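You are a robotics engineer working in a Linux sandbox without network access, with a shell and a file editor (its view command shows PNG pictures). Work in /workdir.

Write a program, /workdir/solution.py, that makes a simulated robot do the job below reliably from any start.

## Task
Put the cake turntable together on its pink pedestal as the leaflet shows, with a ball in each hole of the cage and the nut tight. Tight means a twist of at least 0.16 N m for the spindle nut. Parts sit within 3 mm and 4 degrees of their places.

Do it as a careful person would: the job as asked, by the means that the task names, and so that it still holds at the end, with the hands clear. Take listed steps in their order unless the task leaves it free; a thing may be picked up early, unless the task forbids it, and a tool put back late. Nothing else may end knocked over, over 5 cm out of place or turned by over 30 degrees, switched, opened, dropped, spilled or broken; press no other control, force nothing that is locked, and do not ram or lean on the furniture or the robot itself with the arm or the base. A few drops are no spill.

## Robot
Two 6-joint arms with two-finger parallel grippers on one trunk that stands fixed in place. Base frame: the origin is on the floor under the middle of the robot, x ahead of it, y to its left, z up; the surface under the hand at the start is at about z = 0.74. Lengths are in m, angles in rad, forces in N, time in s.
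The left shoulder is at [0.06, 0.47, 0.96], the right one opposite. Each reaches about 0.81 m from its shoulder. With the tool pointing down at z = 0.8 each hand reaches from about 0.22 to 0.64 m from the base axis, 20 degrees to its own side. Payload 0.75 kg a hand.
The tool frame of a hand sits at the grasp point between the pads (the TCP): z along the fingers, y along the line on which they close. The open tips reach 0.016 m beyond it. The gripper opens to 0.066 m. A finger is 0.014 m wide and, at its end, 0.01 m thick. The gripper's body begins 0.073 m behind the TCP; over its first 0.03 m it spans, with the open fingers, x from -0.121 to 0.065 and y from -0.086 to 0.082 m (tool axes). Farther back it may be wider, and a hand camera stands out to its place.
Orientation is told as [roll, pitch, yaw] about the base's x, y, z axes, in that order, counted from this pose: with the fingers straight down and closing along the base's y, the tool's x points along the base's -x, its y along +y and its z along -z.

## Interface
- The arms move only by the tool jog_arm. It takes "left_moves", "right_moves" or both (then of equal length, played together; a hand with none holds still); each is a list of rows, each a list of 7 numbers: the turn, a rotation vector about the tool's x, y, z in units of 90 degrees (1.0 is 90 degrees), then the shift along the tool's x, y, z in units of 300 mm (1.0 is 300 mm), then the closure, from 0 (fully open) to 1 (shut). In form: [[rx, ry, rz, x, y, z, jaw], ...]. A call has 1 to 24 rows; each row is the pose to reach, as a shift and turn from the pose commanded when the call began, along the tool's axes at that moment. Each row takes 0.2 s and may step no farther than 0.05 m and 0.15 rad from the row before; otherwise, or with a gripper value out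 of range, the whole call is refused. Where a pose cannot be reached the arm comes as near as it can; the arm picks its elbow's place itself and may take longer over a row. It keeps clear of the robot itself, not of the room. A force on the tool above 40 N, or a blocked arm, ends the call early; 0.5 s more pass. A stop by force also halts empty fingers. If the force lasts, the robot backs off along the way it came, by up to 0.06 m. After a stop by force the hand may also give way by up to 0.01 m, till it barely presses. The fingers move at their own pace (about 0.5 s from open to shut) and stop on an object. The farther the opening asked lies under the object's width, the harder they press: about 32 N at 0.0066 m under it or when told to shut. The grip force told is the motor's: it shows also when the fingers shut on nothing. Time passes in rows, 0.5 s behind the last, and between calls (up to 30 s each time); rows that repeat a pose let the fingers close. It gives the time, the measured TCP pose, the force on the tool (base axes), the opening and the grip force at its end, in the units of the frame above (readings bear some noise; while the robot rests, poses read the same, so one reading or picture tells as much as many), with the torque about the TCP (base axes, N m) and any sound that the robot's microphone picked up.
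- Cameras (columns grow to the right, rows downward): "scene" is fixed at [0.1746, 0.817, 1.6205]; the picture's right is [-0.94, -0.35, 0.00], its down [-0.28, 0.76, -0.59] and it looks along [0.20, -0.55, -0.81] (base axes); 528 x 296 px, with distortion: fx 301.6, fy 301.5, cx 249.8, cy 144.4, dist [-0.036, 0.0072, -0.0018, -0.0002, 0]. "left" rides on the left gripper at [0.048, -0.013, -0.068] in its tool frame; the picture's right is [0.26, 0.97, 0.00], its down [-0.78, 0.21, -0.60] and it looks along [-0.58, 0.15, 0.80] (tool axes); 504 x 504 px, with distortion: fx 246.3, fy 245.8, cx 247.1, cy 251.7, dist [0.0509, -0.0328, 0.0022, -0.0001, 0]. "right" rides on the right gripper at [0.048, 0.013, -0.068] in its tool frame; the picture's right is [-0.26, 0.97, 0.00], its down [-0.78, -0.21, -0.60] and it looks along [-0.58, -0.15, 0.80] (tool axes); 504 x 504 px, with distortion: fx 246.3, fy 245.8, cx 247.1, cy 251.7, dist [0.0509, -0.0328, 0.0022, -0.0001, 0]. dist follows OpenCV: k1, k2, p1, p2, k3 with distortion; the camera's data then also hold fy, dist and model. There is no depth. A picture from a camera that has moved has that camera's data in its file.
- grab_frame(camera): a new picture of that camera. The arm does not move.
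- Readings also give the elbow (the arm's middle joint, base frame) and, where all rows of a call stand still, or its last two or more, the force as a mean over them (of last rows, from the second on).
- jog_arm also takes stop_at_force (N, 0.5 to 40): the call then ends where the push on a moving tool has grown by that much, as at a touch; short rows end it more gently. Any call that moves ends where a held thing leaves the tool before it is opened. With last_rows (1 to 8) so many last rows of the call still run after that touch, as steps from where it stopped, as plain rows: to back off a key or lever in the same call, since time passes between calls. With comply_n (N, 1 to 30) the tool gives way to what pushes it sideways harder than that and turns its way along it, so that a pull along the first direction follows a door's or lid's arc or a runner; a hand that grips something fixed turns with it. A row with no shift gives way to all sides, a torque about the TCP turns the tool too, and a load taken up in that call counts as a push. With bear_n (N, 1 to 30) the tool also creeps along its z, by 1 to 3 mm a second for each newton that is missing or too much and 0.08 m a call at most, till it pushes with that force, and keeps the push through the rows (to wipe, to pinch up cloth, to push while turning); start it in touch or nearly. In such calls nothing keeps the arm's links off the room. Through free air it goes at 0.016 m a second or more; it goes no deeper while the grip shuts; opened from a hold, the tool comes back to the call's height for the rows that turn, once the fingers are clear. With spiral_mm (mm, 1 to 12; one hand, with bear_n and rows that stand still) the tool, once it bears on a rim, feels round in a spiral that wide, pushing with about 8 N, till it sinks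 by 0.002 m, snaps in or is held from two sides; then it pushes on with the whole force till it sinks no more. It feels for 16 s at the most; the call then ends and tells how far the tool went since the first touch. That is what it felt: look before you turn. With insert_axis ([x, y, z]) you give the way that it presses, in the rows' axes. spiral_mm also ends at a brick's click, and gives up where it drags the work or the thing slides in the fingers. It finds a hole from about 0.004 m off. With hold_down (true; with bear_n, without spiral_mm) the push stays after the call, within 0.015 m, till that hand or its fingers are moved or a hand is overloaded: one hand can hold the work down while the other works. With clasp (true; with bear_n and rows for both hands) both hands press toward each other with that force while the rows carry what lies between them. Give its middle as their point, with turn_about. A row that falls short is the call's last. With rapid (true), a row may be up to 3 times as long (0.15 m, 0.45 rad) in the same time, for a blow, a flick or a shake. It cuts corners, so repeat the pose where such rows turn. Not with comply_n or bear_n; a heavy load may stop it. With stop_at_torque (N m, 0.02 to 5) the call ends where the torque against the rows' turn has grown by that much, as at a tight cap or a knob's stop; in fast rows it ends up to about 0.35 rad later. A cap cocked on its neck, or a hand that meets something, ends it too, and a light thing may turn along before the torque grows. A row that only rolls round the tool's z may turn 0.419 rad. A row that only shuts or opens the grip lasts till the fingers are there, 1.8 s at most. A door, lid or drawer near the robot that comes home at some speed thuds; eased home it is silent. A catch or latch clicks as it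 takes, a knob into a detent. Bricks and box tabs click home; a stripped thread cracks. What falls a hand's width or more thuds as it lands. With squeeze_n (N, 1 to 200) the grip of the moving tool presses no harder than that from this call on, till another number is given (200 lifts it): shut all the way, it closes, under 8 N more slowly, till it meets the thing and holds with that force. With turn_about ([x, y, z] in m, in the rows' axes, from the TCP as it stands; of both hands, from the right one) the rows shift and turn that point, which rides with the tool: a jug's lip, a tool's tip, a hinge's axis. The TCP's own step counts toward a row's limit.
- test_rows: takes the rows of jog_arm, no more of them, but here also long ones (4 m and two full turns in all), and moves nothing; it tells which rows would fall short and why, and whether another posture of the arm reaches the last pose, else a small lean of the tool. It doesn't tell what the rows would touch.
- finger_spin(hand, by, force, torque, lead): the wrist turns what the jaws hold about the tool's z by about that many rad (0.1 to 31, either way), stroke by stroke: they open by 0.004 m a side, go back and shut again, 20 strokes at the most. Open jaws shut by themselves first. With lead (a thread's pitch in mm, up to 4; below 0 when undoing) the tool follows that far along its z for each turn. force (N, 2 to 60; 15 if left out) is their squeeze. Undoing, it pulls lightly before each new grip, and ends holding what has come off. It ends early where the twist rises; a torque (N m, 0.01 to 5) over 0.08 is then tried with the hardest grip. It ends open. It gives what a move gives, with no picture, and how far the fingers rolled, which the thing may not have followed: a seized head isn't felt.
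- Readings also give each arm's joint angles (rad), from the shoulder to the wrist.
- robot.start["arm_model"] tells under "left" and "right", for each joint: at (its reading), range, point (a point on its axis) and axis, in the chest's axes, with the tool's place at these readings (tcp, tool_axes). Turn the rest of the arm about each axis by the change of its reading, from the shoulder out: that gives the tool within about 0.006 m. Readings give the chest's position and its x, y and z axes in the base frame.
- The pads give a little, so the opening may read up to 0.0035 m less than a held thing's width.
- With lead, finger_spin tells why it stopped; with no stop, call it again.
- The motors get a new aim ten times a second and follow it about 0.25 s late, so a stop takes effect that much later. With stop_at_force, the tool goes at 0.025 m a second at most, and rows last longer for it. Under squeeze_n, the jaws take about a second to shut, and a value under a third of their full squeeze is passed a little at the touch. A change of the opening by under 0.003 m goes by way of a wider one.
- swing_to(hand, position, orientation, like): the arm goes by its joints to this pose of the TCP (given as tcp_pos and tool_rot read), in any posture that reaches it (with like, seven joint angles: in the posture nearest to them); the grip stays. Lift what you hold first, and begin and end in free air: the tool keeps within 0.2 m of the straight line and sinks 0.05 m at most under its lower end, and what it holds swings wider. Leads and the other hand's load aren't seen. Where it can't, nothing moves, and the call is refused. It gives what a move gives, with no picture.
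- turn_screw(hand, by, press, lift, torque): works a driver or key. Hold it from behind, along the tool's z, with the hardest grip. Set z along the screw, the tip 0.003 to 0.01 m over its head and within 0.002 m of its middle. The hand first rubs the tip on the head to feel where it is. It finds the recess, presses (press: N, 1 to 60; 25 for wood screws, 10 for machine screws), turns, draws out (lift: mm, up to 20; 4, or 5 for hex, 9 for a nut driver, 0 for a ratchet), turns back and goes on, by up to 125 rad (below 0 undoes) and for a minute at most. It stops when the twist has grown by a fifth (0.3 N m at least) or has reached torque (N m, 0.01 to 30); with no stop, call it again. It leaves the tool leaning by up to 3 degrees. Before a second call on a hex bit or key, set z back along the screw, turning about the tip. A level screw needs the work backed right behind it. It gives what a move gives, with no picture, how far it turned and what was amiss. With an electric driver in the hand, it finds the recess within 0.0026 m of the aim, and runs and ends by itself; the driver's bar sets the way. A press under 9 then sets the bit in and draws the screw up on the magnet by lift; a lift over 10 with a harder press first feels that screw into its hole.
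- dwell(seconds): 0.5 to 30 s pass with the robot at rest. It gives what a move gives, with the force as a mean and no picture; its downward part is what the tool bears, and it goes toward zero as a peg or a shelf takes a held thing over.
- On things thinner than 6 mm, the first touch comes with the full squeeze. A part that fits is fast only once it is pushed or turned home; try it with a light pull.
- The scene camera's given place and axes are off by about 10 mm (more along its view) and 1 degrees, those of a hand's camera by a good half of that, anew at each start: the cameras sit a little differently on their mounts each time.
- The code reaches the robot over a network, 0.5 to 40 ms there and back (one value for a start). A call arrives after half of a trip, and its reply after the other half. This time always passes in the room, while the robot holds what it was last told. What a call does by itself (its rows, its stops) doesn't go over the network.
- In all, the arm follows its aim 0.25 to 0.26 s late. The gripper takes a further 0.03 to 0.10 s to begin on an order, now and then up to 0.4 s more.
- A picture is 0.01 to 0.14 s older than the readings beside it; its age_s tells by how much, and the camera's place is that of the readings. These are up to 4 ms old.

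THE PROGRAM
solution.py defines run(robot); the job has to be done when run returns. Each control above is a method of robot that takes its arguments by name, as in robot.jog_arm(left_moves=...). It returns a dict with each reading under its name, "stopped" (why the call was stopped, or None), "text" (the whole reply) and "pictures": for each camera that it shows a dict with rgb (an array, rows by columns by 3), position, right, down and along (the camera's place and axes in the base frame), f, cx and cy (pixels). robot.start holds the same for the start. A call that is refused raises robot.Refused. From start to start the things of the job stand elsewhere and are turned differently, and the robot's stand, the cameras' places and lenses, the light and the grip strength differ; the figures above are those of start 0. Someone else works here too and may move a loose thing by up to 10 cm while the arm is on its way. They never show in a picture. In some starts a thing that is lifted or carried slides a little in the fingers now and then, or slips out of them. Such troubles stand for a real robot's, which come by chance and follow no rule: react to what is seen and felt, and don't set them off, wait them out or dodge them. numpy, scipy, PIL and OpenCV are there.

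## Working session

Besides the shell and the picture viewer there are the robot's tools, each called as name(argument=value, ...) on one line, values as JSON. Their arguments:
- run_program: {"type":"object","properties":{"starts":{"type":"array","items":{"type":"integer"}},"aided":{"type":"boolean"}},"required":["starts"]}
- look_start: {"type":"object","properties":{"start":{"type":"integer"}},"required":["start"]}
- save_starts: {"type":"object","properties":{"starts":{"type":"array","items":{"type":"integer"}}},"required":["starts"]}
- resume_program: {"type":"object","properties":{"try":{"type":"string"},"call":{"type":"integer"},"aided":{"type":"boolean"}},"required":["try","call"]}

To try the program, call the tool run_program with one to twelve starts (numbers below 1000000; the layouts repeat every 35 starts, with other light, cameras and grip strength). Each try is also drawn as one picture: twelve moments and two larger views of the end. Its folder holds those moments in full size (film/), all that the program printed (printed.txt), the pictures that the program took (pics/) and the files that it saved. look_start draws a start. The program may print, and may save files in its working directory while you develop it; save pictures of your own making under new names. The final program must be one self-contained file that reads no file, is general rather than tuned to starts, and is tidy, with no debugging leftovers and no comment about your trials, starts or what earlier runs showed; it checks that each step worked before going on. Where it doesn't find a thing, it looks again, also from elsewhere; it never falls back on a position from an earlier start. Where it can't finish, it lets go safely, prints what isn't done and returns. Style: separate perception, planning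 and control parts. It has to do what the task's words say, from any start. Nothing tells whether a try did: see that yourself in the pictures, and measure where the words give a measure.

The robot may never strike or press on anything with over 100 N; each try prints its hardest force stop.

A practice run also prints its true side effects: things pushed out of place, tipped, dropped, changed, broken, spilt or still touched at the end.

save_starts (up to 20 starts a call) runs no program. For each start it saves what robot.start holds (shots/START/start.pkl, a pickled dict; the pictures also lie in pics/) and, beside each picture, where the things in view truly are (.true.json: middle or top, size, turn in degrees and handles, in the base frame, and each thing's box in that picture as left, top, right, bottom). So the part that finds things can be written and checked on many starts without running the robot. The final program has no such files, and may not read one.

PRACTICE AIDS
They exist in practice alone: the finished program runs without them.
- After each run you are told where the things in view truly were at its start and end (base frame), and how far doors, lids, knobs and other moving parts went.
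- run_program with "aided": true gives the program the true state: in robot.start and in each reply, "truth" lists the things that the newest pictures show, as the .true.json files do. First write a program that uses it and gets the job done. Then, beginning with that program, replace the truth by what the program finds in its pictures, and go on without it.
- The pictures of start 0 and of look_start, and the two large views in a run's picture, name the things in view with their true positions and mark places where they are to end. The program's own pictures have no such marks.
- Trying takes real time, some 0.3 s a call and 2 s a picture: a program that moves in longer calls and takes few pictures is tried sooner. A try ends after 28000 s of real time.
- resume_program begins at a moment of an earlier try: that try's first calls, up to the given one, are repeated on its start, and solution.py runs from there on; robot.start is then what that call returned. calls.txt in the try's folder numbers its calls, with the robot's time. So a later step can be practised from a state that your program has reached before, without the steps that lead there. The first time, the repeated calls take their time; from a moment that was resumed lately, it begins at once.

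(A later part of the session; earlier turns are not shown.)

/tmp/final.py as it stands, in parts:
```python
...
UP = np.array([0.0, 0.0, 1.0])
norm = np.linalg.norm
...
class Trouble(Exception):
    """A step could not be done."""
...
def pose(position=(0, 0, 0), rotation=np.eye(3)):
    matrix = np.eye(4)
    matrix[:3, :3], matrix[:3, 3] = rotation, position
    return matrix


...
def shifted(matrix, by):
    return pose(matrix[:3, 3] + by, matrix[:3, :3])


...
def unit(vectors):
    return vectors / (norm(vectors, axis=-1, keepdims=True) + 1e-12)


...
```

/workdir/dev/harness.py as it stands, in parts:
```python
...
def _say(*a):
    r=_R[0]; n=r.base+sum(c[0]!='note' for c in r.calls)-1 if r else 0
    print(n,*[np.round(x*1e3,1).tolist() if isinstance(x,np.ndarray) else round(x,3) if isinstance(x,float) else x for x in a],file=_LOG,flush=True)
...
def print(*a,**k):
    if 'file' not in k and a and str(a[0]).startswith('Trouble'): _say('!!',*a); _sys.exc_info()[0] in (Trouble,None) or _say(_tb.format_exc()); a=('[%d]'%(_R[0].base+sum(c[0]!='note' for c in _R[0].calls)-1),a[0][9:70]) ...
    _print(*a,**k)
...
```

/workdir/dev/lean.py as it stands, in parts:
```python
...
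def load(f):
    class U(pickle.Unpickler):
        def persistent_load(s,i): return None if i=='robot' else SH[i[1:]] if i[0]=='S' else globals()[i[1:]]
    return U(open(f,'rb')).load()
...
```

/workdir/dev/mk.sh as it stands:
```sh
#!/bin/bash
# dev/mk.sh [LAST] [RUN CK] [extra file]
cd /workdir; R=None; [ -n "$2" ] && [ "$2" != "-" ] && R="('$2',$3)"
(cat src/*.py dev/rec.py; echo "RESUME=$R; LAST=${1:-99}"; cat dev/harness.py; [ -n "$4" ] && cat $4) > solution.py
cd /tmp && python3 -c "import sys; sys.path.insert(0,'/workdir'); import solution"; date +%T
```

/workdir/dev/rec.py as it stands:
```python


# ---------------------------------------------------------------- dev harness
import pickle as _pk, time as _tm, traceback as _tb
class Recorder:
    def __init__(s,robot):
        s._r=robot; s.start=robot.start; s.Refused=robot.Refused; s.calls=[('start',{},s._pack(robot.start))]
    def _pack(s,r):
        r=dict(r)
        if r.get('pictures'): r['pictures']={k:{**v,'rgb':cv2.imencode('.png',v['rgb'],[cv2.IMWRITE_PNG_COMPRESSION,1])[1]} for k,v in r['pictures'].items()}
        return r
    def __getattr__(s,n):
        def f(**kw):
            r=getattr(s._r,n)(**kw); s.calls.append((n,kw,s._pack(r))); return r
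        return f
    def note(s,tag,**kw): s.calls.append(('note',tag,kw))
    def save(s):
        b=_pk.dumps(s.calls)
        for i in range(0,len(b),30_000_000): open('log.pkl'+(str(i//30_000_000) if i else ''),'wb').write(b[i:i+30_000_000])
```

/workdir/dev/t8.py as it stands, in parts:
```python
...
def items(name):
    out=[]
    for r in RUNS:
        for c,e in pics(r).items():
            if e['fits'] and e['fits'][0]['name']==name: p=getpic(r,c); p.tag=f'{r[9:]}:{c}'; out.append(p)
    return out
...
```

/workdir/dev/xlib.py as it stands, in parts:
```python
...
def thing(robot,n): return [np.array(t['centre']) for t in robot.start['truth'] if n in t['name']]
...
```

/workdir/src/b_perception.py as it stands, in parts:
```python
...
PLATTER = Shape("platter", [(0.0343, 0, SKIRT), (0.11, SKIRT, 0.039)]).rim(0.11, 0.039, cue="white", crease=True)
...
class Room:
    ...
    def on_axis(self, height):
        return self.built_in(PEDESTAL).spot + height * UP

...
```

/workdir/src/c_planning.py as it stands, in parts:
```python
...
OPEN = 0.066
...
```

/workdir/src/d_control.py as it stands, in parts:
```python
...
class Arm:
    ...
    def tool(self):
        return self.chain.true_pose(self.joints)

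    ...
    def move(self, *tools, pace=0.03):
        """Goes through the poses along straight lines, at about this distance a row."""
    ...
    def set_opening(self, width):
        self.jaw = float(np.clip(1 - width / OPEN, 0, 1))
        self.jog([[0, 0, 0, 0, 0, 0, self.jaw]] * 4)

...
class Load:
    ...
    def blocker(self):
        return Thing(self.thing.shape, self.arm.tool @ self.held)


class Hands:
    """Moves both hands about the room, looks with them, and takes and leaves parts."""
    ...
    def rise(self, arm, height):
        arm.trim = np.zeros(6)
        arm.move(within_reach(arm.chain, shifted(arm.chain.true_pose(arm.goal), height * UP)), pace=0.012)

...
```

```bash
cd /workdir; sed -n 7,75p runs/051_start301/dev.txt | cut -c1-135 | grep -v "^6[45][3579]   l move.*947"
```

```text
637   l move [628.4, 326.1, 803.4] lean 0.32 miss [0.4, 1.1, -0.3] w 2.2 
638   l move [628.4, 326.1, 783.4] lean 0.32 miss [-0.5, -0.6, 1.4] w 2.2 
639   l move [628.4, 326.1, 773.4] lean 0.32 miss [-1.3, 0.0, -1.1] w 2.2 
641   l move [498.3, 314.9, 773.4] lean 0.32 miss [2.7, 0.6, -0.1] w 2.1 
642   l move [498.3, 314.9, 823.4] lean 0.32 miss [-0.0, 0.7, 0.1] w 2.1 
642 !! Trouble: the platter had to be pushed clear.
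643   l move [498.3, 314.9, 863.4] lean 0.32 miss [-1.0, 0.6, -1.2] w 44.2 
644   l move [370.6, 320.5, 947.3] lean 0.18 miss [-1.2, -1.5, 0.4] w 44.2 
646   l move [365.8, 290.5, 950.0] lean 0.00 miss [-1.0, 1.1, -1.3] w 44.2 
648   l move [341.9, 271.6, 947.3] lean 0.18 miss [-0.3, 0.8, 1.6] w 44.2 
650   l move [382.5, 287.7, 948.6] lean 0.00 miss [-1.2, 0.6, -1.0] w 44.2 
651   fit platter [382.2, 287.6, 739.6] moved [-0.3, -0.1, 0.1] tilt [-8.9, -2.4] 1.0 69
654   l move [365.9, 413.1, 837.8] lean 1.07 miss [0.6, 1.5, -0.0] w 66.1 
655   l move [365.9, 413.1, 817.8] lean 1.07 miss [0.6, 0.8, -1.3] w 66.1 
656   l move [365.9, 413.1, 807.8] lean 1.07 miss [-0.6, -0.3, -0.3] w 66.1 
657   fit platter's side [380.0, 288.3, 738.3] moved [-2.2, 0.8, -1.3] tilt [1.1, -9.5] 0.986 287
658   l move [365.4, 399.6, 799.9] lean 1.07 miss [-0.4, 0.1, -0.5] w 66.1 
659   l move [367.9, 375.6, 786.7] lean 1.07 miss [-1.7, -0.2, -0.4] w 66.1 
660   l jaw 0 w 23.7 33.2 
662   l move [367.4, 380.2, 861.5] lean 1.75 miss [-0.2, -0.2, -1.0] w 13.8 
663   held platter [2.8, -68.3, 80.6] [13.1, 931.2, 364.3] at [379.7, 290.0, 806.8] [34.3, -190.9]
664   l move [366.4, 387.1, 908.5] lean 1.94 miss [-1.2, 0.4, -0.6] w 13.8 
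665   l move [505.9, 289.2, 908.5] lean 1.94 miss [-0.2, 0.5, -8.2] w 13.8 
666   held platter [2.8, -68.2, 80.6] [14.2, 931.9, 362.4] at [564.1, 209.7, 862.5] [20.4, -14.4]
666   fit turntable [561.4, 208.2, 734.9] moved [-2.9, 0.2, -5.2] tilt [4.6, -6.3] 0.694 75
667   l move [503.0, 289.3, 893.5] lean 1.94 miss [-1.5, -0.6, -6.6] w 13.8 
668   l move [503.0, 289.3, 887.5] lean 1.94 miss [-1.4, -1.4, -2.9] w 13.8 
669   held platter [2.8, -68.3, 80.5] [14.2, 931.6, 363.2] at [560.4, 208.1, 848.5] [8.9, -6.7]
669   fit turntable [562.7, 203.6, 734.5] moved [0.8, -4.0, -0.4] tilt [9.5, -8.7] 0.744 90
670   l move [504.8, 284.5, 879.1] lean 1.94 miss [0.3, 1.6, -1.2] w 13.8 
671   l move [504.8, 284.5, 871.1] lean 1.94 miss [0.4, -0.9, 0.0] w 13.8 
672   l move [504.8, 284.5, 867.1] lean 1.94 miss [-0.6, -1.0, -0.0] w 13.8 
673   held platter [2.8, -68.4, 80.5] [14.7, 931.2, 364.3] at [563.2, 203.1, 832.3] [-1.9, 2.0]
673   fit turntable [560.8, 205.7, 736.2] moved [-2.8, 2.9, 1.7] tilt [19.3, -5.5] 0.576 53
674   l move [503.8, 286.9, 880.8] lean 1.94 miss [0.1, 0.7, -2.9] w 13.8 
675   l move [503.8, 286.9, 872.8] lean 1.94 miss [-0.3, 2.6, 1.9] w 13.8 
676   l move [503.8, 286.9, 868.8] lean 1.94 miss [0.5, 0.8, 1.2] w 13.8 
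677   held platter [2.8, -68.4, 80.4] [15.5, 930.9, 364.8] at [563.9, 208.1, 834.6] [-3.2, -0.6]
677   fit turntable [560.7, 205.8, 736.1] moved [-2.0, 0.7, -0.1] tilt [20.6, -4.4] 0.511 48
678   l move [504.2, 286.3, 863.7] lean 1.91 miss [1.1, -0.8, 0.0] w 13.8 
679   l move [504.6, 285.7, 860.6] lean 1.88 miss [0.5, -0.8, 3.0] w 13.8 
680   l move [505.1, 285.0, 859.4] lean 1.84 miss [1.6, 0.2, 6.8] w 13.8 
681   held platter [2.0, -67.9, 81.1] [15.4, 932.7, 360.2] at [563.1, 206.6, 823.0] [45.1, -67.9]
682   l move [504.8, 286.9, 845.4] lean 1.60 miss [4.5, 6.3, 8.3] w 13.7 
682 !! Trouble: the platter is not down on the disc.
683   l move [504.8, 286.9, 885.4] lean 1.60 miss [-2.1, -1.5, -8.4] w 13.8 
684   l move [367.4, 380.2, 861.5] lean 1.75 miss [-1.4, -1.5, -3.1] w 13.8 
686   l move [367.9, 375.6, 786.7] lean 1.07 miss [2.2, 3.2, 5.1] w 20.2 
687   l jaw 0.066 w 66.0 0.0 
688   l move [363.9, 413.5, 807.5] lean 1.07 miss [-0.6, 0.3, 0.8] w 66.0 
691   l move [382.2, 287.6, 948.6] lean 0.00 miss [-0.1, 0.3, 0.9] w 66.0 
692   fit platter [388.4, 281.6, 739.9] moved [6.2, -6.0, 0.2] tilt [-11.4, -2.1] 1.0 73
695   l move [391.7, 408.1, 838.1] lean 1.07 miss [-0.0, -0.6, -0.9] w 66.0 
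696   l move [391.7, 408.1, 818.1] lean 1.07 miss [0.4, -0.8, -1.0] w 66.0 
697   l move [391.7, 408.1, 808.1] lean 1.07 miss [1.0, -0.3, -0.7] w 66.0 
698   fit platter's side [386.9, 282.3, 738.4] moved [-1.5, 0.7, -1.5] tilt [-0.3, -9.1] 0.993 290
699   l move [389.7, 394.5, 799.9] lean 1.07 miss [-1.6, 0.4, -0.5] w 66.0 
700   l move [388.4, 370.0, 786.5] lean 1.07 miss [-0.7, 0.2, 0.0] w 66.0 
701   l jaw 0 w 23.1 33.5 
703   l move [388.7, 374.6, 861.5] lean 1.75 miss [-0.8, 0.7, -1.4] w 13.6 
704   held platter [1.5, -64.8, 80.5] [2.0, 945.0, 327.1] at [384.9, 285.5, 809.3] [-10.4, -157.7]
705   l move [390.3, 379.2, 905.3] lean 1.90 miss [-0.6, 0.8, -0.4] w 13.6 
706   l move [507.5, 285.6, 905.3] lean 1.90 miss [-0.8, -0.2, -6.9] w 13.6 
707   held platter [1.6, -64.9, 80.6] [6.3, 944.1, 329.5] at [562.6, 207.6, 860.4] [18.7, -15.3]
707   fit turntable [560.5, 207.0, 735.0] moved [-2.1, 1.6, -1.1] tilt [5.6, -11.4] 0.755 83
708   l move [505.2, 286.8, 894.0] lean 1.91 miss [-1.5, -0.8, -6.3] w 13.6 
709   l move [505.2, 286.8, 888.0] lean 1.91 miss [-0.7, 0.4, -1.8] w 13.6 
710   held platter [1.6, -65.0, 80.5] [5.5, 943.8, 330.5] at [559.7, 207.5, 849.7] [3.9, -7.2]
710   fit turntable [561.5, 203.3, 734.6] moved [0.4, -2.6, -0.5] tilt [7.0, -8.1] 0.677 88
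```

```bash
cd /workdir; export OMP_NUM_THREADS=1 OPENBLAS_NUM_THREADS=1
cat > dev/x_drop.py <<'EOF'
# staged drops (practice only): the first time a wide part is carried to the stack it is let go short of it
_go0=Hands.go; _DROP={}; _RANGE={'cage':(.03,.15),'disc':(.03,.15),'platter':(.05,.2)}
def _go(s,arm,tool):
    ld=s.load
    if ld and ld.arm is arm and ld.thing.shape.name in _RANGE and ld.thing.shape not in _DROP and norm((tool@ld.held)[:2,3]-s.room.on_axis(0)[:2])<.03:
        _DROP[ld.thing.shape]=1; rng=np.random.default_rng(int(s.room.on_axis(0)[0]*1e6)+len(_DROP)); d=rng.uniform(*_RANGE[ld.thing.shape.name])
        back=unit((ld.blocker().spot-s.room.on_axis(0))*[1,1,0]); _go0(s,arm,shifted(tool,back*d))
        arm.set_opening(OPEN)
        if ld.thing.shape is PLATTER: arm.move(shifted(arm.tool@pose([0,0,-.04]),.01*UP),pace=.02)
        else: s.rise(arm,.02)
        spot=ld.blocker().spot; arm.set_opening(0)
        tr=[t for t in arm.robot.grab_frame(camera='scene').get('truth',[]) if ld.thing.shape.name in str(t.get('name')) and 'tray' not in str(t.get('name'))]
        _say('DROP',ld.thing.shape.name,d,[{k:v for k,v in t.items() if k in('middle','size')} for t in tr])
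        raise Trouble('DROP %s %.2f'%(ld.thing.shape.name,d))
    return _go0(s,arm,tool)
Hands.go=_go
EOF
dev/mk.sh 99 - - dev/x_drop.py; python3 -c "
import json; print(json.load(open('/workdir/shots/301/pics/000_scene.true.json')))" | cut -c1-400
```

```text
05:11:29
{'time_s': 0.0, 'things': [{'name': 'turntable pedestal', 'centre': [0.562, 0.203, 0.794], 'size': [0.17, 0.17, 0.109], 'yaw': -87.0, 'tilt': 0, 'foot_top_z': [0.74, 0.849], 'box': [251, 85, 295, 123]}, {'name': 'brass bush', 'centre': [0.455, 0.357, 0.761], 'size': [0.018, 0.018, 0.041], 'yaw': -107.0, 'tilt': 0, 'foot_top_z': [0.74, 0.781], 'box': [222, 92, 228, 101]}, {'name': 'ball cage', 'cen
```

run_program(starts=[900,901,902,903,904,905,906,907,908,909,910,911], aided=true)

```text
start 900: the program ran to its end; ended at 422 s after 217 calls; force stops 0; side effects: none; picture: runs/052_start900/film.png
truly, at the start (base frame, m): turntable pedestal middle [0.489, 0.229, 0.794], turned 69.0 degrees; brass bush middle [0.304, 0.216, 0.761], turned -88.0 degrees; ball cage middle [0.38, -0.007, 0.753], turned -90.0 degrees; steel ball middle [0.355, -0.18, 0.753], turned -120.0 degrees; steel ball middle [0.526, -0.1, 0.753], turned -48.0 degrees; steel ball middle [0.505, -0.271, 0.749], turned 114.0 degrees; steel ball middle [0.582, -0.108, 0.753], turned -41.0 degrees; steel ball middle [0.565, -0.188, 0.753], turned 127.0 degrees; steel ball middle [0.525, -0.177, 0.753], turned 161.0 degrees; bearing disc middle [0.54, -0.008, 0.754], turned -90.0 degrees; turntable platter middle [0.501, 0.524, 0.789], turned -92.0 degrees; spindle nut middle [0.296, 0.294, 0.746], turned 25.0 degrees; bearing tray middle [0.459, -0.063, 0.746], turned -90.0 degrees
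truly, at the end (base frame, m): turntable pedestal middle [0.489, 0.229, 0.794], turned 69.0 degrees; brass bush middle [0.49, 0.229, 0.816], turned -78.0 degrees; ball cage middle [0.431, 0.134, 0.779], turned -67.0 degrees; steel ball middle [0.355, -0.18, 0.753], turned -120.0 degrees; steel ball middle [0.526, -0.1, 0.753], turned -48.0 degrees; steel ball middle [0.505, -0.271, 0.749], turned 114.0 degrees; steel ball middle [0.582, -0.108, 0.753], turned -41.0 degrees; steel ball middle [0.565, -0.188, 0.753], turned 127.0 degrees; steel ball middle [0.525, -0.177, 0.753], turned 161.0 degrees; bearing disc middle [0.54, -0.008, 0.754], turned -90.0 degrees; turntable platter middle [0.501, 0.524, 0.789], turned -92.0 degrees; spindle nut middle [0.296, 0.294, 0.746], turned 25.0 degrees; platter tray middle [0.456, 0.526, 0.772], turned -92.0 degrees
[85] DROP cage 0.10. [95] the cage is not where it was. [105] the cage is not where it was. [132] no cage can be found. [154] there is no room to set the platter aside. [174] no cage can be found. [196] there is no room to set the platter aside. [216] no cage can be found. FAILED 3 the cage

start 901: the program ran to its end; ended at 542 s after 274 calls; force stops 0; side effects: none; picture: runs/052_start901/film.png
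truly, at the start (base frame, m): turntable pedestal middle [0.38, 0.278, 0.794], turned -114.0 degrees; brass bush middle [0.349, 0.42, 0.761], turned 122.0 degrees; ball cage middle [0.394, 0.056, 0.753], turned 86.0 degrees; steel ball middle [0.324, -0.21, 0.749], turned -94.0 degrees; steel ball middle [0.471, -0.208, 0.749], turned 23.0 degrees; steel ball middle [0.453, -0.075, 0.753], turned 23.0 degrees; steel ball middle [0.592, 0.258, 0.749], turned -95.0 degrees; steel ball middle [0.613, -0.046, 0.753], turned -140.0 degrees; steel ball middle [0.406, -0.193, 0.749], turned 97.0 degrees; bearing disc middle [0.54, 0.06, 0.754], turned -90.0 degrees; turntable platter middle [0.369, 0.605, 0.763], turned 171.0 degrees; spindle nut middle [0.541, 0.594, 0.75], turned -44.0 degrees; bearing tray middle [0.46, 0.005, 0.746], turned -90.0 degrees; platter tray middle [0.449, 0.63, 0.772], turned -87.0 degrees; turntable leaflet middle [0.746, 0.319, 0.873], turned -90.0 degrees
truly, at the end (base frame, m): turntable pedestal middle [0.38, 0.278, 0.794], turned -114.0 degrees; brass bush middle [0.38, 0.278, 0.816], turned 102.0 degrees; ball cage middle [0.387, 0.141, 0.761], turned 106.0 degrees; steel ball middle [0.324, -0.21, 0.749], turned -94.0 degrees; steel ball middle [0.471, -0.208, 0.749], turned 23.0 degrees; steel ball middle [0.453, -0.075, 0.753], turned 23.0 degrees; steel ball middle [0.592, 0.258, 0.749], turned -95.0 degrees; steel ball middle [0.613, -0.046, 0.753], turned -140.0 degrees; steel ball middle [0.406, -0.193, 0.749], turned 97.0 degrees; bearing disc middle [0.54, 0.06, 0.754], turned -90.0 degrees; turntable platter middle [0.507, 0.445, 0.759], turned 179.0 degrees; platter tray middle [0.449, 0.63, 0.772], turned -87.0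 degrees
[89] DROP cage 0.13. [116] no cage can be found. [164] no cage can be found. [185] no cage can be found. [212] the platter had to be pushed clear. [233] no cage can be found. [253] no cage can be found. [273] no cage can be found. FAILED 3 the cage

start 902: the program ran to its end; ended at 688 s after 328 calls; force stops 0; side effects: none; picture: runs/052_start902/film.png
truly, at the start (base frame, m): turntable pedestal middle [0.486, 0.357, 0.794], turned -84.0 degrees; brass bush middle [0.607, 0.343, 0.761], turned -75.0 degrees; ball cage middle [0.38, 0.11, 0.753], turned -90.0 degrees; steel ball middle [0.535, -0.049, 0.753], turned -107.0 degrees; steel ball middle [0.488, -0.058, 0.753], turned 22.0 degrees; steel ball middle [0.421, -0.145, 0.749], turned 138.0 degrees; steel ball middle [0.364, 0.283, 0.749], turned 87.0 degrees; steel ball middle [0.546, 0.001, 0.756], turned 8.0 degrees; steel ball middle [0.58, -0.047, 0.753], turned -110.0 degrees; bearing disc middle [0.556, 0.109, 0.754], turned 167.0 degrees; turntable platter middle [0.406, 0.772, 0.763], turned 170.0 degrees; spindle nut middle [0.314, 0.494, 0.746], turned -87.0 degrees; bearing tray middle [0.46, 0.055, 0.746], turned -90.0 degrees; platter tray middle [0.454, 0.682, 0.772], turned -89.0 degrees; turntable leaflet middle [0.742, 0.36, 0.873], turned -90.0 degrees
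truly, at the end (base frame, m): turntable pedestal middle [0.486, 0.357, 0.794], turned -84.0 degrees; ball cage middle [0.464, 0.316, 0.815], turned -56.0 degrees; steel ball middle [0.535, -0.049, 0.753], turned -107.0 degrees; steel ball middle [0.488, -0.058, 0.753], turned 22.0 degrees; steel ball middle [0.421, -0.145, 0.749], turned 138.0 degrees; steel ball middle [0.364, 0.283, 0.749], turned 87.0 degrees; steel ball middle [0.546, 0.001, 0.756], turned 8.0 degrees; steel ball middle [0.58, -0.047, 0.753], turned -110.0 degrees; bearing disc middle [0.556, 0.109, 0.754], turned 167.0 degrees; turntable platter middle [0.382, 0.612, 0.763], turned 114.0 degrees; spindle nut middle [0.314, 0.494, 0.746], turned -87.0 degrees; platter tray middle [0.454, 0.682, 0.772], turned -89.0 degrees
[91] DROP cage 0.03. [118] no cage can be found. [167] no cage can be found. [188] no cage can be found. [236] no cage can be found. [257] no cage can be found. [306] no cage can be found. [327] no cage can be found. FAILED 3 the cage

start 903: the program ran to its end; ended at 1740 s after 1046 calls; force stops 2, the hardest at 52 N; side effects: none; picture: runs/052_start903/film.png
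truly, at the start (base frame, m): turntable pedestal middle [0.324, 0.068, 0.794], turned -14.0 degrees; brass bush middle [0.502, 0.186, 0.761], turned 18.0 degrees; ball cage middle [0.37, -0.199, 0.753], turned -92.0 degrees; steel ball middle [0.464, 0.034, 0.749], turned -166.0 degrees; steel ball middle [0.263, -0.082, 0.749], turned 16.0 degrees; steel ball middle [0.525, -0.02, 0.749], turned -77.0 degrees; steel ball middle [0.484, -0.306, 0.753], turned 61.0 degrees; steel ball middle [0.544, -0.354, 0.753], turned 35.0 degrees; steel ball middle [0.579, -0.017, 0.749], turned 175.0 degrees; bearing disc middle [0.53, -0.206, 0.754], turned -92.0 degrees; turntable platter middle [0.491, 0.369, 0.789], turned -88.0 degrees; spindle nut middle [0.342, 0.429, 0.75], turned 106.0 degrees; bearing tray middle [0.448, -0.257, 0.746], turned -92.0 degrees
truly, at the end (base frame, m): turntable pedestal middle [0.326, 0.066, 0.794], turned -14.0 degrees; ball cage middle [0.325, 0.066, 0.804], turned -101.0 degrees; steel ball middle [0.315, 0.02, 0.804], turned 100.0 degrees; bearing disc middle [0.325, 0.066, 0.824], turned -16.0 degrees; turntable platter middle [0.51, 0.152, 0.759], turned 83.0 degrees; spindle nut middle [0.326, 0.066, 0.844], turned -149.0 degrees; platter tray middle [0.437, 0.396, 0.772], turned -85.0 degrees; bearing tray middle [0.448, -0.258, 0.746], turned -92.0 degrees
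[91] DROP cage 0.13. [380] DROP disc 0.05. [526] the disc does not go on the spindle. [527] the right arm stopped short (stopped in row 4 (right hand): t [935] DROP platter 0.18. [936] the left arm stopped short (stopped in row 12 (left hand): th [947] the platter is not where it was. [973] no platter can be found. [1002] the platter had to be pushed clear. [1016] the platter had to be pushed clear. [1030] the platter had to be pushed clear. [1044] the platter had to be pushed clear. FAILED 14 the platter

start 904: the program ran to its end; ended at 462 s after 237 calls; force stops 0; side effects: none; picture: runs/052_start904/film.png
truly, at the start (base frame, m): turntable pedestal middle [0.401, 0.139, 0.794], turned 5.0 degrees; brass bush middle [0.352, 0.506, 0.765], turned 140.0 degrees; ball cage middle [0.38, -0.09, 0.753], turned -90.0 degrees; steel ball middle [0.542, -0.305, 0.749], turned -98.0 degrees; steel ball middle [0.277, -0.09, 0.749], turned 104.0 degrees; steel ball middle [0.46, -0.273, 0.753], turned 125.0 degrees; steel ball middle [0.324, -0.345, 0.749], turned -112.0 degrees; steel ball middle [0.272, -0.147, 0.749], turned -73.0 degrees; steel ball middle [0.448, 0.013, 0.749], turned -157.0 degrees; bearing disc middle [0.555, -0.104, 0.754], turned 5.0 degrees; turntable platter middle [0.489, 0.458, 0.789], turned -90.0 degrees; spindle nut middle [0.527, 0.185, 0.746], turned -154.0 degrees; bearing tray middle [0.46, -0.145, 0.746], turned -90.0 degrees
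truly, at the end (base frame, m): turntable pedestal middle [0.401, 0.139, 0.794], turned 5.0 degrees; brass bush middle [0.401, 0.139, 0.816], turned 106.0 degrees; ball cage middle [0.392, 0.023, 0.779], turned -101.0 degrees; steel ball middle [0.277, -0.09, 0.749], turned 104.0 degrees; steel ball middle [0.46, -0.273, 0.753], turned 125.0 degrees; steel ball middle [0.324, -0.345, 0.749], turned -112.0 degrees; steel ball middle [0.272, -0.147, 0.749], turned -73.0 degrees; bearing disc middle [0.555, -0.104, 0.754], turned 5.0 degrees; turntable platter middle [0.489, 0.458, 0.789], turned -90.0 degrees; spindle nut middle [0.527, 0.185, 0.746], turned -154.0 degrees; platter tray middle [0.444, 0.458, 0.772], turned -90.0 degrees; bearing tray middle [0.46, -0.145, 0.746], turned -90.0 degrees
[83] DROP cage 0.10. [110] no cage can be found. [134] the cage is not where it was. [144] the cage is not where it was. [171] no cage can be found. [193] there is no room to set the platter aside. [213] no cage can be found. [235] there is no room to set the platter aside. FAILED 3 the cage

start 905: the program ran to its end; ended at 456 s after 239 calls; force stops 0; side effects: none; picture: runs/052_start905/film.png
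truly, at the start (base frame, m): turntable pedestal middle [0.39, 0.14, 0.794], turned -163.0 degrees; brass bush middle [0.35, 0.555, 0.765], turned -56.0 degrees; ball cage middle [0.38, -0.09, 0.753], turned -90.0 degrees; steel ball middle [0.331, -0.329, 0.749], turned 86.0 degrees; steel ball middle [0.269, -0.225, 0.749], turned -26.0 degrees; steel ball middle [0.685, -0.194, 0.749], turned -86.0 degrees; steel ball middle [0.404, 0.049, 0.749], turned -168.0 degrees; steel ball middle [0.57, 0.125, 0.749], turned 114.0 degrees; steel ball middle [0.548, -0.237, 0.753], turned -84.0 degrees; bearing disc middle [0.54, -0.09, 0.754], turned -90.0 degrees; turntable platter middle [0.505, 0.465, 0.789], turned -90.0 degrees; spindle nut middle [0.528, 0.246, 0.746], turned -94.0 degrees; bearing tray middle [0.46, -0.145, 0.746], turned -90.0 degrees; platter tray middle [0.46, 0.465, 0.772], turned -90.0 degrees; turntable leaflet middle [0.742, 0.16, 0.873], turned -90.0 degrees
truly, at the end (base frame, m): turntable pedestal middle [0.39, 0.14, 0.794], turned -163.0 degrees; brass bush middle [0.39, 0.14, 0.816], turned -116.0 degrees; ball cage middle [0.358, -0.004, 0.761], turned -106.0 degrees; steel ball middle [0.331, -0.329, 0.749], turned 86.0 degrees; steel ball middle [0.685, -0.194, 0.749], turned -86.0 degrees; steel ball middle [0.404, 0.005, 0.749], turned 142.0 degrees; steel ball middle [0.57, 0.125, 0.749], turned 114.0 degrees; steel ball middle [0.548, -0.237, 0.753], turned -84.0 degrees; bearing disc middle [0.54, -0.09, 0.754], turned -90.0 degrees; turntable platter middle [0.505, 0.465, 0.789], turned -90.0 degrees; spindle nut middle [0.528, 0.246, 0.746], turned -94.0 degrees; platter tray middle [0.46, 0.465, 0.772], turned -90.0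 degrees; bearing tray middle [0.46, -0.145, 0.746], turned -90.0 degrees
[85] DROP cage 0.05. [112] no cage can be found. [134] there is no room to set the platter aside. [154] no cage can be found. [176] there is no room to set the platter aside. [196] no cage can be found. [218] there is no room to set the platter aside. [238] no cage can be found. FAILED 3 the cage

start 906: the program ran to its end; ended at 469 s after 241 calls; force stops 0; side effects: none; picture: runs/052_start906/film.png
truly, at the start (base frame, m): turntable pedestal middle [0.444, 0.29, 0.794], turned 1.0 degrees; brass bush middle [0.365, 0.451, 0.765], turned -74.0 degrees; ball cage middle [0.38, 0.01, 0.753], turned -90.0 degrees; steel ball middle [0.575, -0.195, 0.749], turned 32.0 degrees; steel ball middle [0.264, -0.054, 0.749], turned -101.0 degrees; steel ball middle [0.496, -0.256, 0.749], turned -2.0 degrees; steel ball middle [0.387, -0.227, 0.749], turned -135.0 degrees; steel ball middle [0.554, -0.068, 0.753], turned -132.0 degrees; steel ball middle [0.417, -0.105, 0.753], turned 137.0 degrees; bearing disc middle [0.54, 0.01, 0.754], turned -90.0 degrees; turntable platter middle [0.505, 0.565, 0.789], turned -90.0 degrees; spindle nut middle [0.283, 0.323, 0.746], turned -86.0 degrees; bearing tray middle [0.46, -0.045, 0.746], turned -90.0 degrees
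truly, at the end (base frame, m): turntable pedestal middle [0.444, 0.29, 0.794], turned 1.0 degrees; brass bush middle [0.444, 0.291, 0.816], turned -105.0 degrees; ball cage middle [0.421, 0.178, 0.778], turned -57.0 degrees; steel ball middle [0.575, -0.195, 0.749], turned 32.0 degrees; steel ball middle [0.264, -0.054, 0.749], turned -101.0 degrees; steel ball middle [0.496, -0.256, 0.749], turned -2.0 degrees; steel ball middle [0.387, -0.227, 0.749], turned -135.0 degrees; steel ball middle [0.554, -0.068, 0.753], turned -132.0 degrees; steel ball middle [0.417, -0.105, 0.753], turned 137.0 degrees; bearing disc middle [0.54, 0.01, 0.754], turned -90.0 degrees; spindle nut middle [0.283, 0.323, 0.746], turned -86.0 degrees; platter tray middle [0.46, 0.565, 0.772], turned -90.0 degrees
[88] DROP cage 0.08. [119] the cage is not where it was. [129] the cage is not where it was. [156] no cage can be found. [178] there is no room to set the platter aside. [198] no cage can be found. [220] there is no room to set the platter aside. [240] no cage can be found. FAILED 3 the cage

start 907: the program ran to its end; ended at 650 s after 317 calls; force stops 0; side effects: none; picture: runs/052_start907/film.png
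truly, at the start (base frame, m): turntable pedestal middle [0.487, 0.266, 0.794], turned -8.0 degrees; brass bush middle [0.313, 0.352, 0.761], turned -105.0 degrees; ball cage middle [0.38, 0.06, 0.753], turned -90.0 degrees; steel ball middle [0.286, 0.186, 0.749], turned 26.0 degrees; steel ball middle [0.516, -0.114, 0.753], turned 142.0 degrees; steel ball middle [0.272, -0.149, 0.749], turned -31.0 degrees; steel ball middle [0.433, -0.192, 0.749], turned 115.0 degrees; steel ball middle [0.587, -0.113, 0.753], turned -23.0 degrees; steel ball middle [0.362, -0.115, 0.753], turned 141.0 degrees; bearing disc middle [0.55, 0.068, 0.754], turned 164.0 degrees; turntable platter middle [0.379, 0.684, 0.763], turned -29.0 degrees; spindle nut middle [0.316, 0.244, 0.746], turned -69.0 degrees; bearing tray middle [0.46, 0.005, 0.746], turned -90.0 degrees; turntable leaflet middle [0.742, 0.31, 0.873], turned -90.0 degrees; platter tray middle [0.46, 0.615, 0.772], turned -90.0 degrees
truly, at the end (base frame, m): turntable pedestal middle [0.487, 0.266, 0.794], turned -8.0 degrees; brass bush middle [0.487, 0.267, 0.816], turned -104.0 degrees; ball cage middle [0.417, 0.2, 0.783], turned -58.0 degrees; steel ball middle [0.286, 0.186, 0.749], turned 26.0 degrees; steel ball middle [0.516, -0.114, 0.753], turned 142.0 degrees; steel ball middle [0.272, -0.149, 0.749], turned -31.0 degrees; steel ball middle [0.433, -0.192, 0.749], turned 115.0 degrees; steel ball middle [0.587, -0.113, 0.753], turned -23.0 degrees; steel ball middle [0.362, -0.115, 0.753], turned 141.0 degrees; bearing disc middle [0.55, 0.068, 0.754], turned 164.0 degrees; turntable platter middle [0.377, 0.535, 0.763], turned -46.0 degrees; spindle nut middle [0.316, 0.244, 0.746], turned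 -69.0 degrees; platter tray middle [0.46, 0.615, 0.772], turned -90.0 degrees
[84] DROP cage 0.04. [111] no cage can be found. [158] no cage can be found. [179] no cage can be found. [226] no cage can be found. [247] no cage can be found. [295] no cage can be found. [316] no cage can be found. FAILED 3 the cage

start 908: the program ran to its end; ended at 450 s after 228 calls; force stops 0; side effects: none; picture: runs/052_start908/film.png
truly, at the start (base frame, m): turntable pedestal middle [0.474, 0.146, 0.794], turned 175.0 degrees; brass bush middle [0.328, 0.499, 0.765], turned 29.0 degrees; ball cage middle [0.38, -0.09, 0.753], turned -90.0 degrees; steel ball middle [0.585, -0.257, 0.753], turned -109.0 degrees; steel ball middle [0.441, -0.21, 0.753], turned -106.0 degrees; steel ball middle [0.395, 0.018, 0.749], turned -164.0 degrees; steel ball middle [0.494, -0.353, 0.749], turned 40.0 degrees; steel ball middle [0.278, -0.046, 0.749], turned -65.0 degrees; steel ball middle [0.475, 0.005, 0.749], turned 169.0 degrees; bearing disc middle [0.54, -0.09, 0.754], turned -90.0 degrees; turntable platter middle [0.49, 0.493, 0.789], turned -92.0 degrees; spindle nut middle [0.55, 0.296, 0.746], turned -32.0 degrees; bearing tray middle [0.46, -0.145, 0.746], turned -90.0 degrees; turntable leaflet middle [0.742, 0.16, 0.873], turned -90.0 degrees
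truly, at the end (base frame, m): turntable pedestal middle [0.474, 0.146, 0.794], turned 175.0 degrees; brass bush middle [0.474, 0.146, 0.816], turned -24.0 degrees; ball cage middle [0.435, 0.049, 0.781], turned -71.0 degrees; steel ball middle [0.585, -0.257, 0.753], turned -109.0 degrees; steel ball middle [0.441, -0.21, 0.753], turned -106.0 degrees; steel ball middle [0.35, 0.016, 0.749], turned 70.0 degrees; steel ball middle [0.494, -0.353, 0.749], turned 40.0 degrees; steel ball middle [0.278, -0.046, 0.749], turned -65.0 degrees; steel ball middle [0.528, 0.007, 0.749], turned -167.0 degrees; bearing disc middle [0.54, -0.09, 0.754], turned -90.0 degrees; turntable platter middle [0.49, 0.493, 0.789], turned -92.0 degrees; spindle nut middle [0.55, 0.296, 0.746], turned -32.0 degrees; platter tray middle [0.445, 0.495, 0.772], turned -92.0 degrees
[87] DROP cage 0.07. [97] the cage is not where it was. [107] the cage is not where it was. [134] no cage can be found. [156] there is no room to set the platter aside. [176] no cage can be found. [200] the cage is not where it was. [227] no cage can be found. FAILED 3 the cage

start 909: the program ran to its end; ended at 657 s after 318 calls; force stops 0; side effects: none; picture: runs/052_start909/film.png
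truly, at the start (base frame, m): turntable pedestal middle [0.485, 0.306, 0.794], turned 6.0 degrees; brass bush middle [0.429, 0.488, 0.765], turned -125.0 degrees; ball cage middle [0.38, 0.06, 0.753], turned -90.0 degrees; steel ball middle [0.315, -0.062, 0.753], turned -35.0 degrees; steel ball middle [0.614, 0.217, 0.749], turned 38.0 degrees; steel ball middle [0.367, 0.163, 0.749], turned 91.0 degrees; steel ball middle [0.398, -0.178, 0.749], turned 174.0 degrees; steel ball middle [0.42, -0.09, 0.754], turned -52.0 degrees; steel ball middle [0.277, -0.102, 0.749], turned -176.0 degrees; bearing disc middle [0.54, 0.06, 0.754], turned -90.0 degrees; turntable platter middle [0.394, 0.687, 0.763], turned -108.0 degrees; spindle nut middle [0.296, 0.239, 0.746], turned -178.0 degrees; bearing tray middle [0.46, 0.005, 0.746], turned -90.0 degrees
truly, at the end (base frame, m): turntable pedestal middle [0.485, 0.306, 0.794], turned 6.0 degrees; brass bush middle [0.485, 0.306, 0.816], turned -147.0 degrees; ball cage middle [0.462, 0.266, 0.815], turned -56.0 degrees; steel ball middle [0.614, 0.217, 0.749], turned 38.0 degrees; steel ball middle [0.367, 0.163, 0.749], turned 91.0 degrees; steel ball middle [0.398, -0.178, 0.749], turned 174.0 degrees; steel ball middle [0.42, -0.09, 0.754], turned -52.0 degrees; bearing disc middle [0.54, 0.06, 0.754], turned -90.0 degrees; turntable platter middle [0.349, 0.523, 0.763], turned -136.0 degrees; spindle nut middle [0.296, 0.239, 0.746], turned -178.0 degrees; platter tray middle [0.452, 0.598, 0.772], turned -92.0 degrees
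[83] DROP cage 0.05. [110] no cage can be found. [158] no cage can be found. [179] no cage can be found. [227] no cage can be found. [248] no cage can be found. [296] no cage can be found. [317] no cage can be found. FAILED 3 the cage

start 910: the program ran to its end; ended at 497 s after 253 calls; force stops 0; side effects: none; picture: runs/052_start910/film.png
truly, at the start (base frame, m): turntable pedestal middle [0.339, 0.259, 0.794], turned 121.0 degrees; brass bush middle [0.279, 0.496, 0.761], turned -35.0 degrees; ball cage middle [0.38, 0.01, 0.753], turned -90.0 degrees; steel ball middle [0.403, -0.073, 0.753], turned -52.0 degrees; steel ball middle [0.54, 0.161, 0.749], turned -116.0 degrees; steel ball middle [0.445, 0.112, 0.749], turned 119.0 degrees; steel ball middle [0.425, -0.061, 0.753], turned -113.0 degrees; steel ball middle [0.57, -0.13, 0.753], turned -156.0 degrees; steel ball middle [0.386, -0.168, 0.753], turned -80.0 degrees; bearing disc middle [0.54, 0.01, 0.754], turned -90.0 degrees; turntable platter middle [0.505, 0.565, 0.789], turned -90.0 degrees; spindle nut middle [0.338, 0.494, 0.75], turned -76.0 degrees; bearing tray middle [0.46, -0.045, 0.746], turned -90.0 degrees
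truly, at the end (base frame, m): turntable pedestal middle [0.339, 0.259, 0.794], turned 121.0 degrees; brass bush middle [0.339, 0.259, 0.816], turned -76.0 degrees; ball cage middle [0.361, 0.15, 0.779], turned -64.0 degrees; bearing disc middle [0.54, 0.01, 0.754], turned -90.0 degrees; turntable platter middle [0.505, 0.565, 0.789], turned -90.0 degrees; spindle nut middle [0.338, 0.494, 0.75], turned -76.0 degrees; platter tray middle [0.46, 0.565, 0.772], turned -90.0 degrees
[90] DROP cage 0.06. [120] the cage is not where it was. [130] the cage is not where it was. [160] the cage is not where it was. [187] no cage can be found. [209] there is no room to set the platter aside. [229] no cage can be found. [251] there is no room to set the platter aside. FAILED 3 the cage

start 911: the program ran to its end; ended at 423 s after 216 calls; force stops 0; side effects: none; picture: runs/052_start911/film.png
truly, at the start (base frame, m): turntable pedestal middle [0.395, 0.276, 0.794], turned 76.0 degrees; brass bush middle [0.537, 0.22, 0.761], turned 43.0 degrees; ball cage middle [0.4, 0.007, 0.753], turned 93.0 degrees; steel ball middle [0.475, 0.136, 0.749], turned 46.0 degrees; steel ball middle [0.274, 0.131, 0.749], turned 54.0 degrees; steel ball middle [0.367, -0.084, 0.753], turned 73.0 degrees; steel ball middle [0.473, -0.238, 0.749], turned 59.0 degrees; steel ball middle [0.312, -0.247, 0.749], turned -1.0 degrees; steel ball middle [0.574, 0.144, 0.749], turned -110.0 degrees; bearing disc middle [0.563, -0.014, 0.754], turned 6.0 degrees; turntable platter middle [0.49, 0.56, 0.789], turned -90.0 degrees; spindle nut middle [0.305, 0.444, 0.75], turned 151.0 degrees; bearing tray middle [0.46, -0.045, 0.746], turned -90.0 degrees
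truly, at the end (base frame, m): turntable pedestal middle [0.395, 0.276, 0.794], turned 76.0 degrees; brass bush middle [0.395, 0.276, 0.816], turned 46.0 degrees; ball cage middle [0.396, 0.152, 0.776], turned 118.0 degrees; steel ball middle [0.475, 0.136, 0.749], turned 46.0 degrees; steel ball middle [0.274, 0.131, 0.749], turned 54.0 degrees; steel ball middle [0.367, -0.084, 0.753], turned 73.0 degrees; steel ball middle [0.473, -0.238, 0.749], turned 59.0 degrees; steel ball middle [0.312, -0.247, 0.749], turned -1.0 degrees; steel ball middle [0.574, 0.144, 0.749], turned -110.0 degrees; bearing disc middle [0.563, -0.014, 0.754], turned 6.0 degrees; turntable platter middle [0.49, 0.56, 0.789], turned -90.0 degrees; spindle nut middle [0.305, 0.444, 0.75], turned 151.0 degrees; platter tray middle [0.445, 0.56, 0.772], turned -90.0 degrees
[86] DROP cage 0.08. [95] the cage is not where it was. [104] the cage is not where it was. [131] no cage can be found. [153] there is no room to set the platter aside. [173] no cage can be found. [195] there is no room to set the platter aside. [215] no cage can be found. FAILED 3 the cage
```

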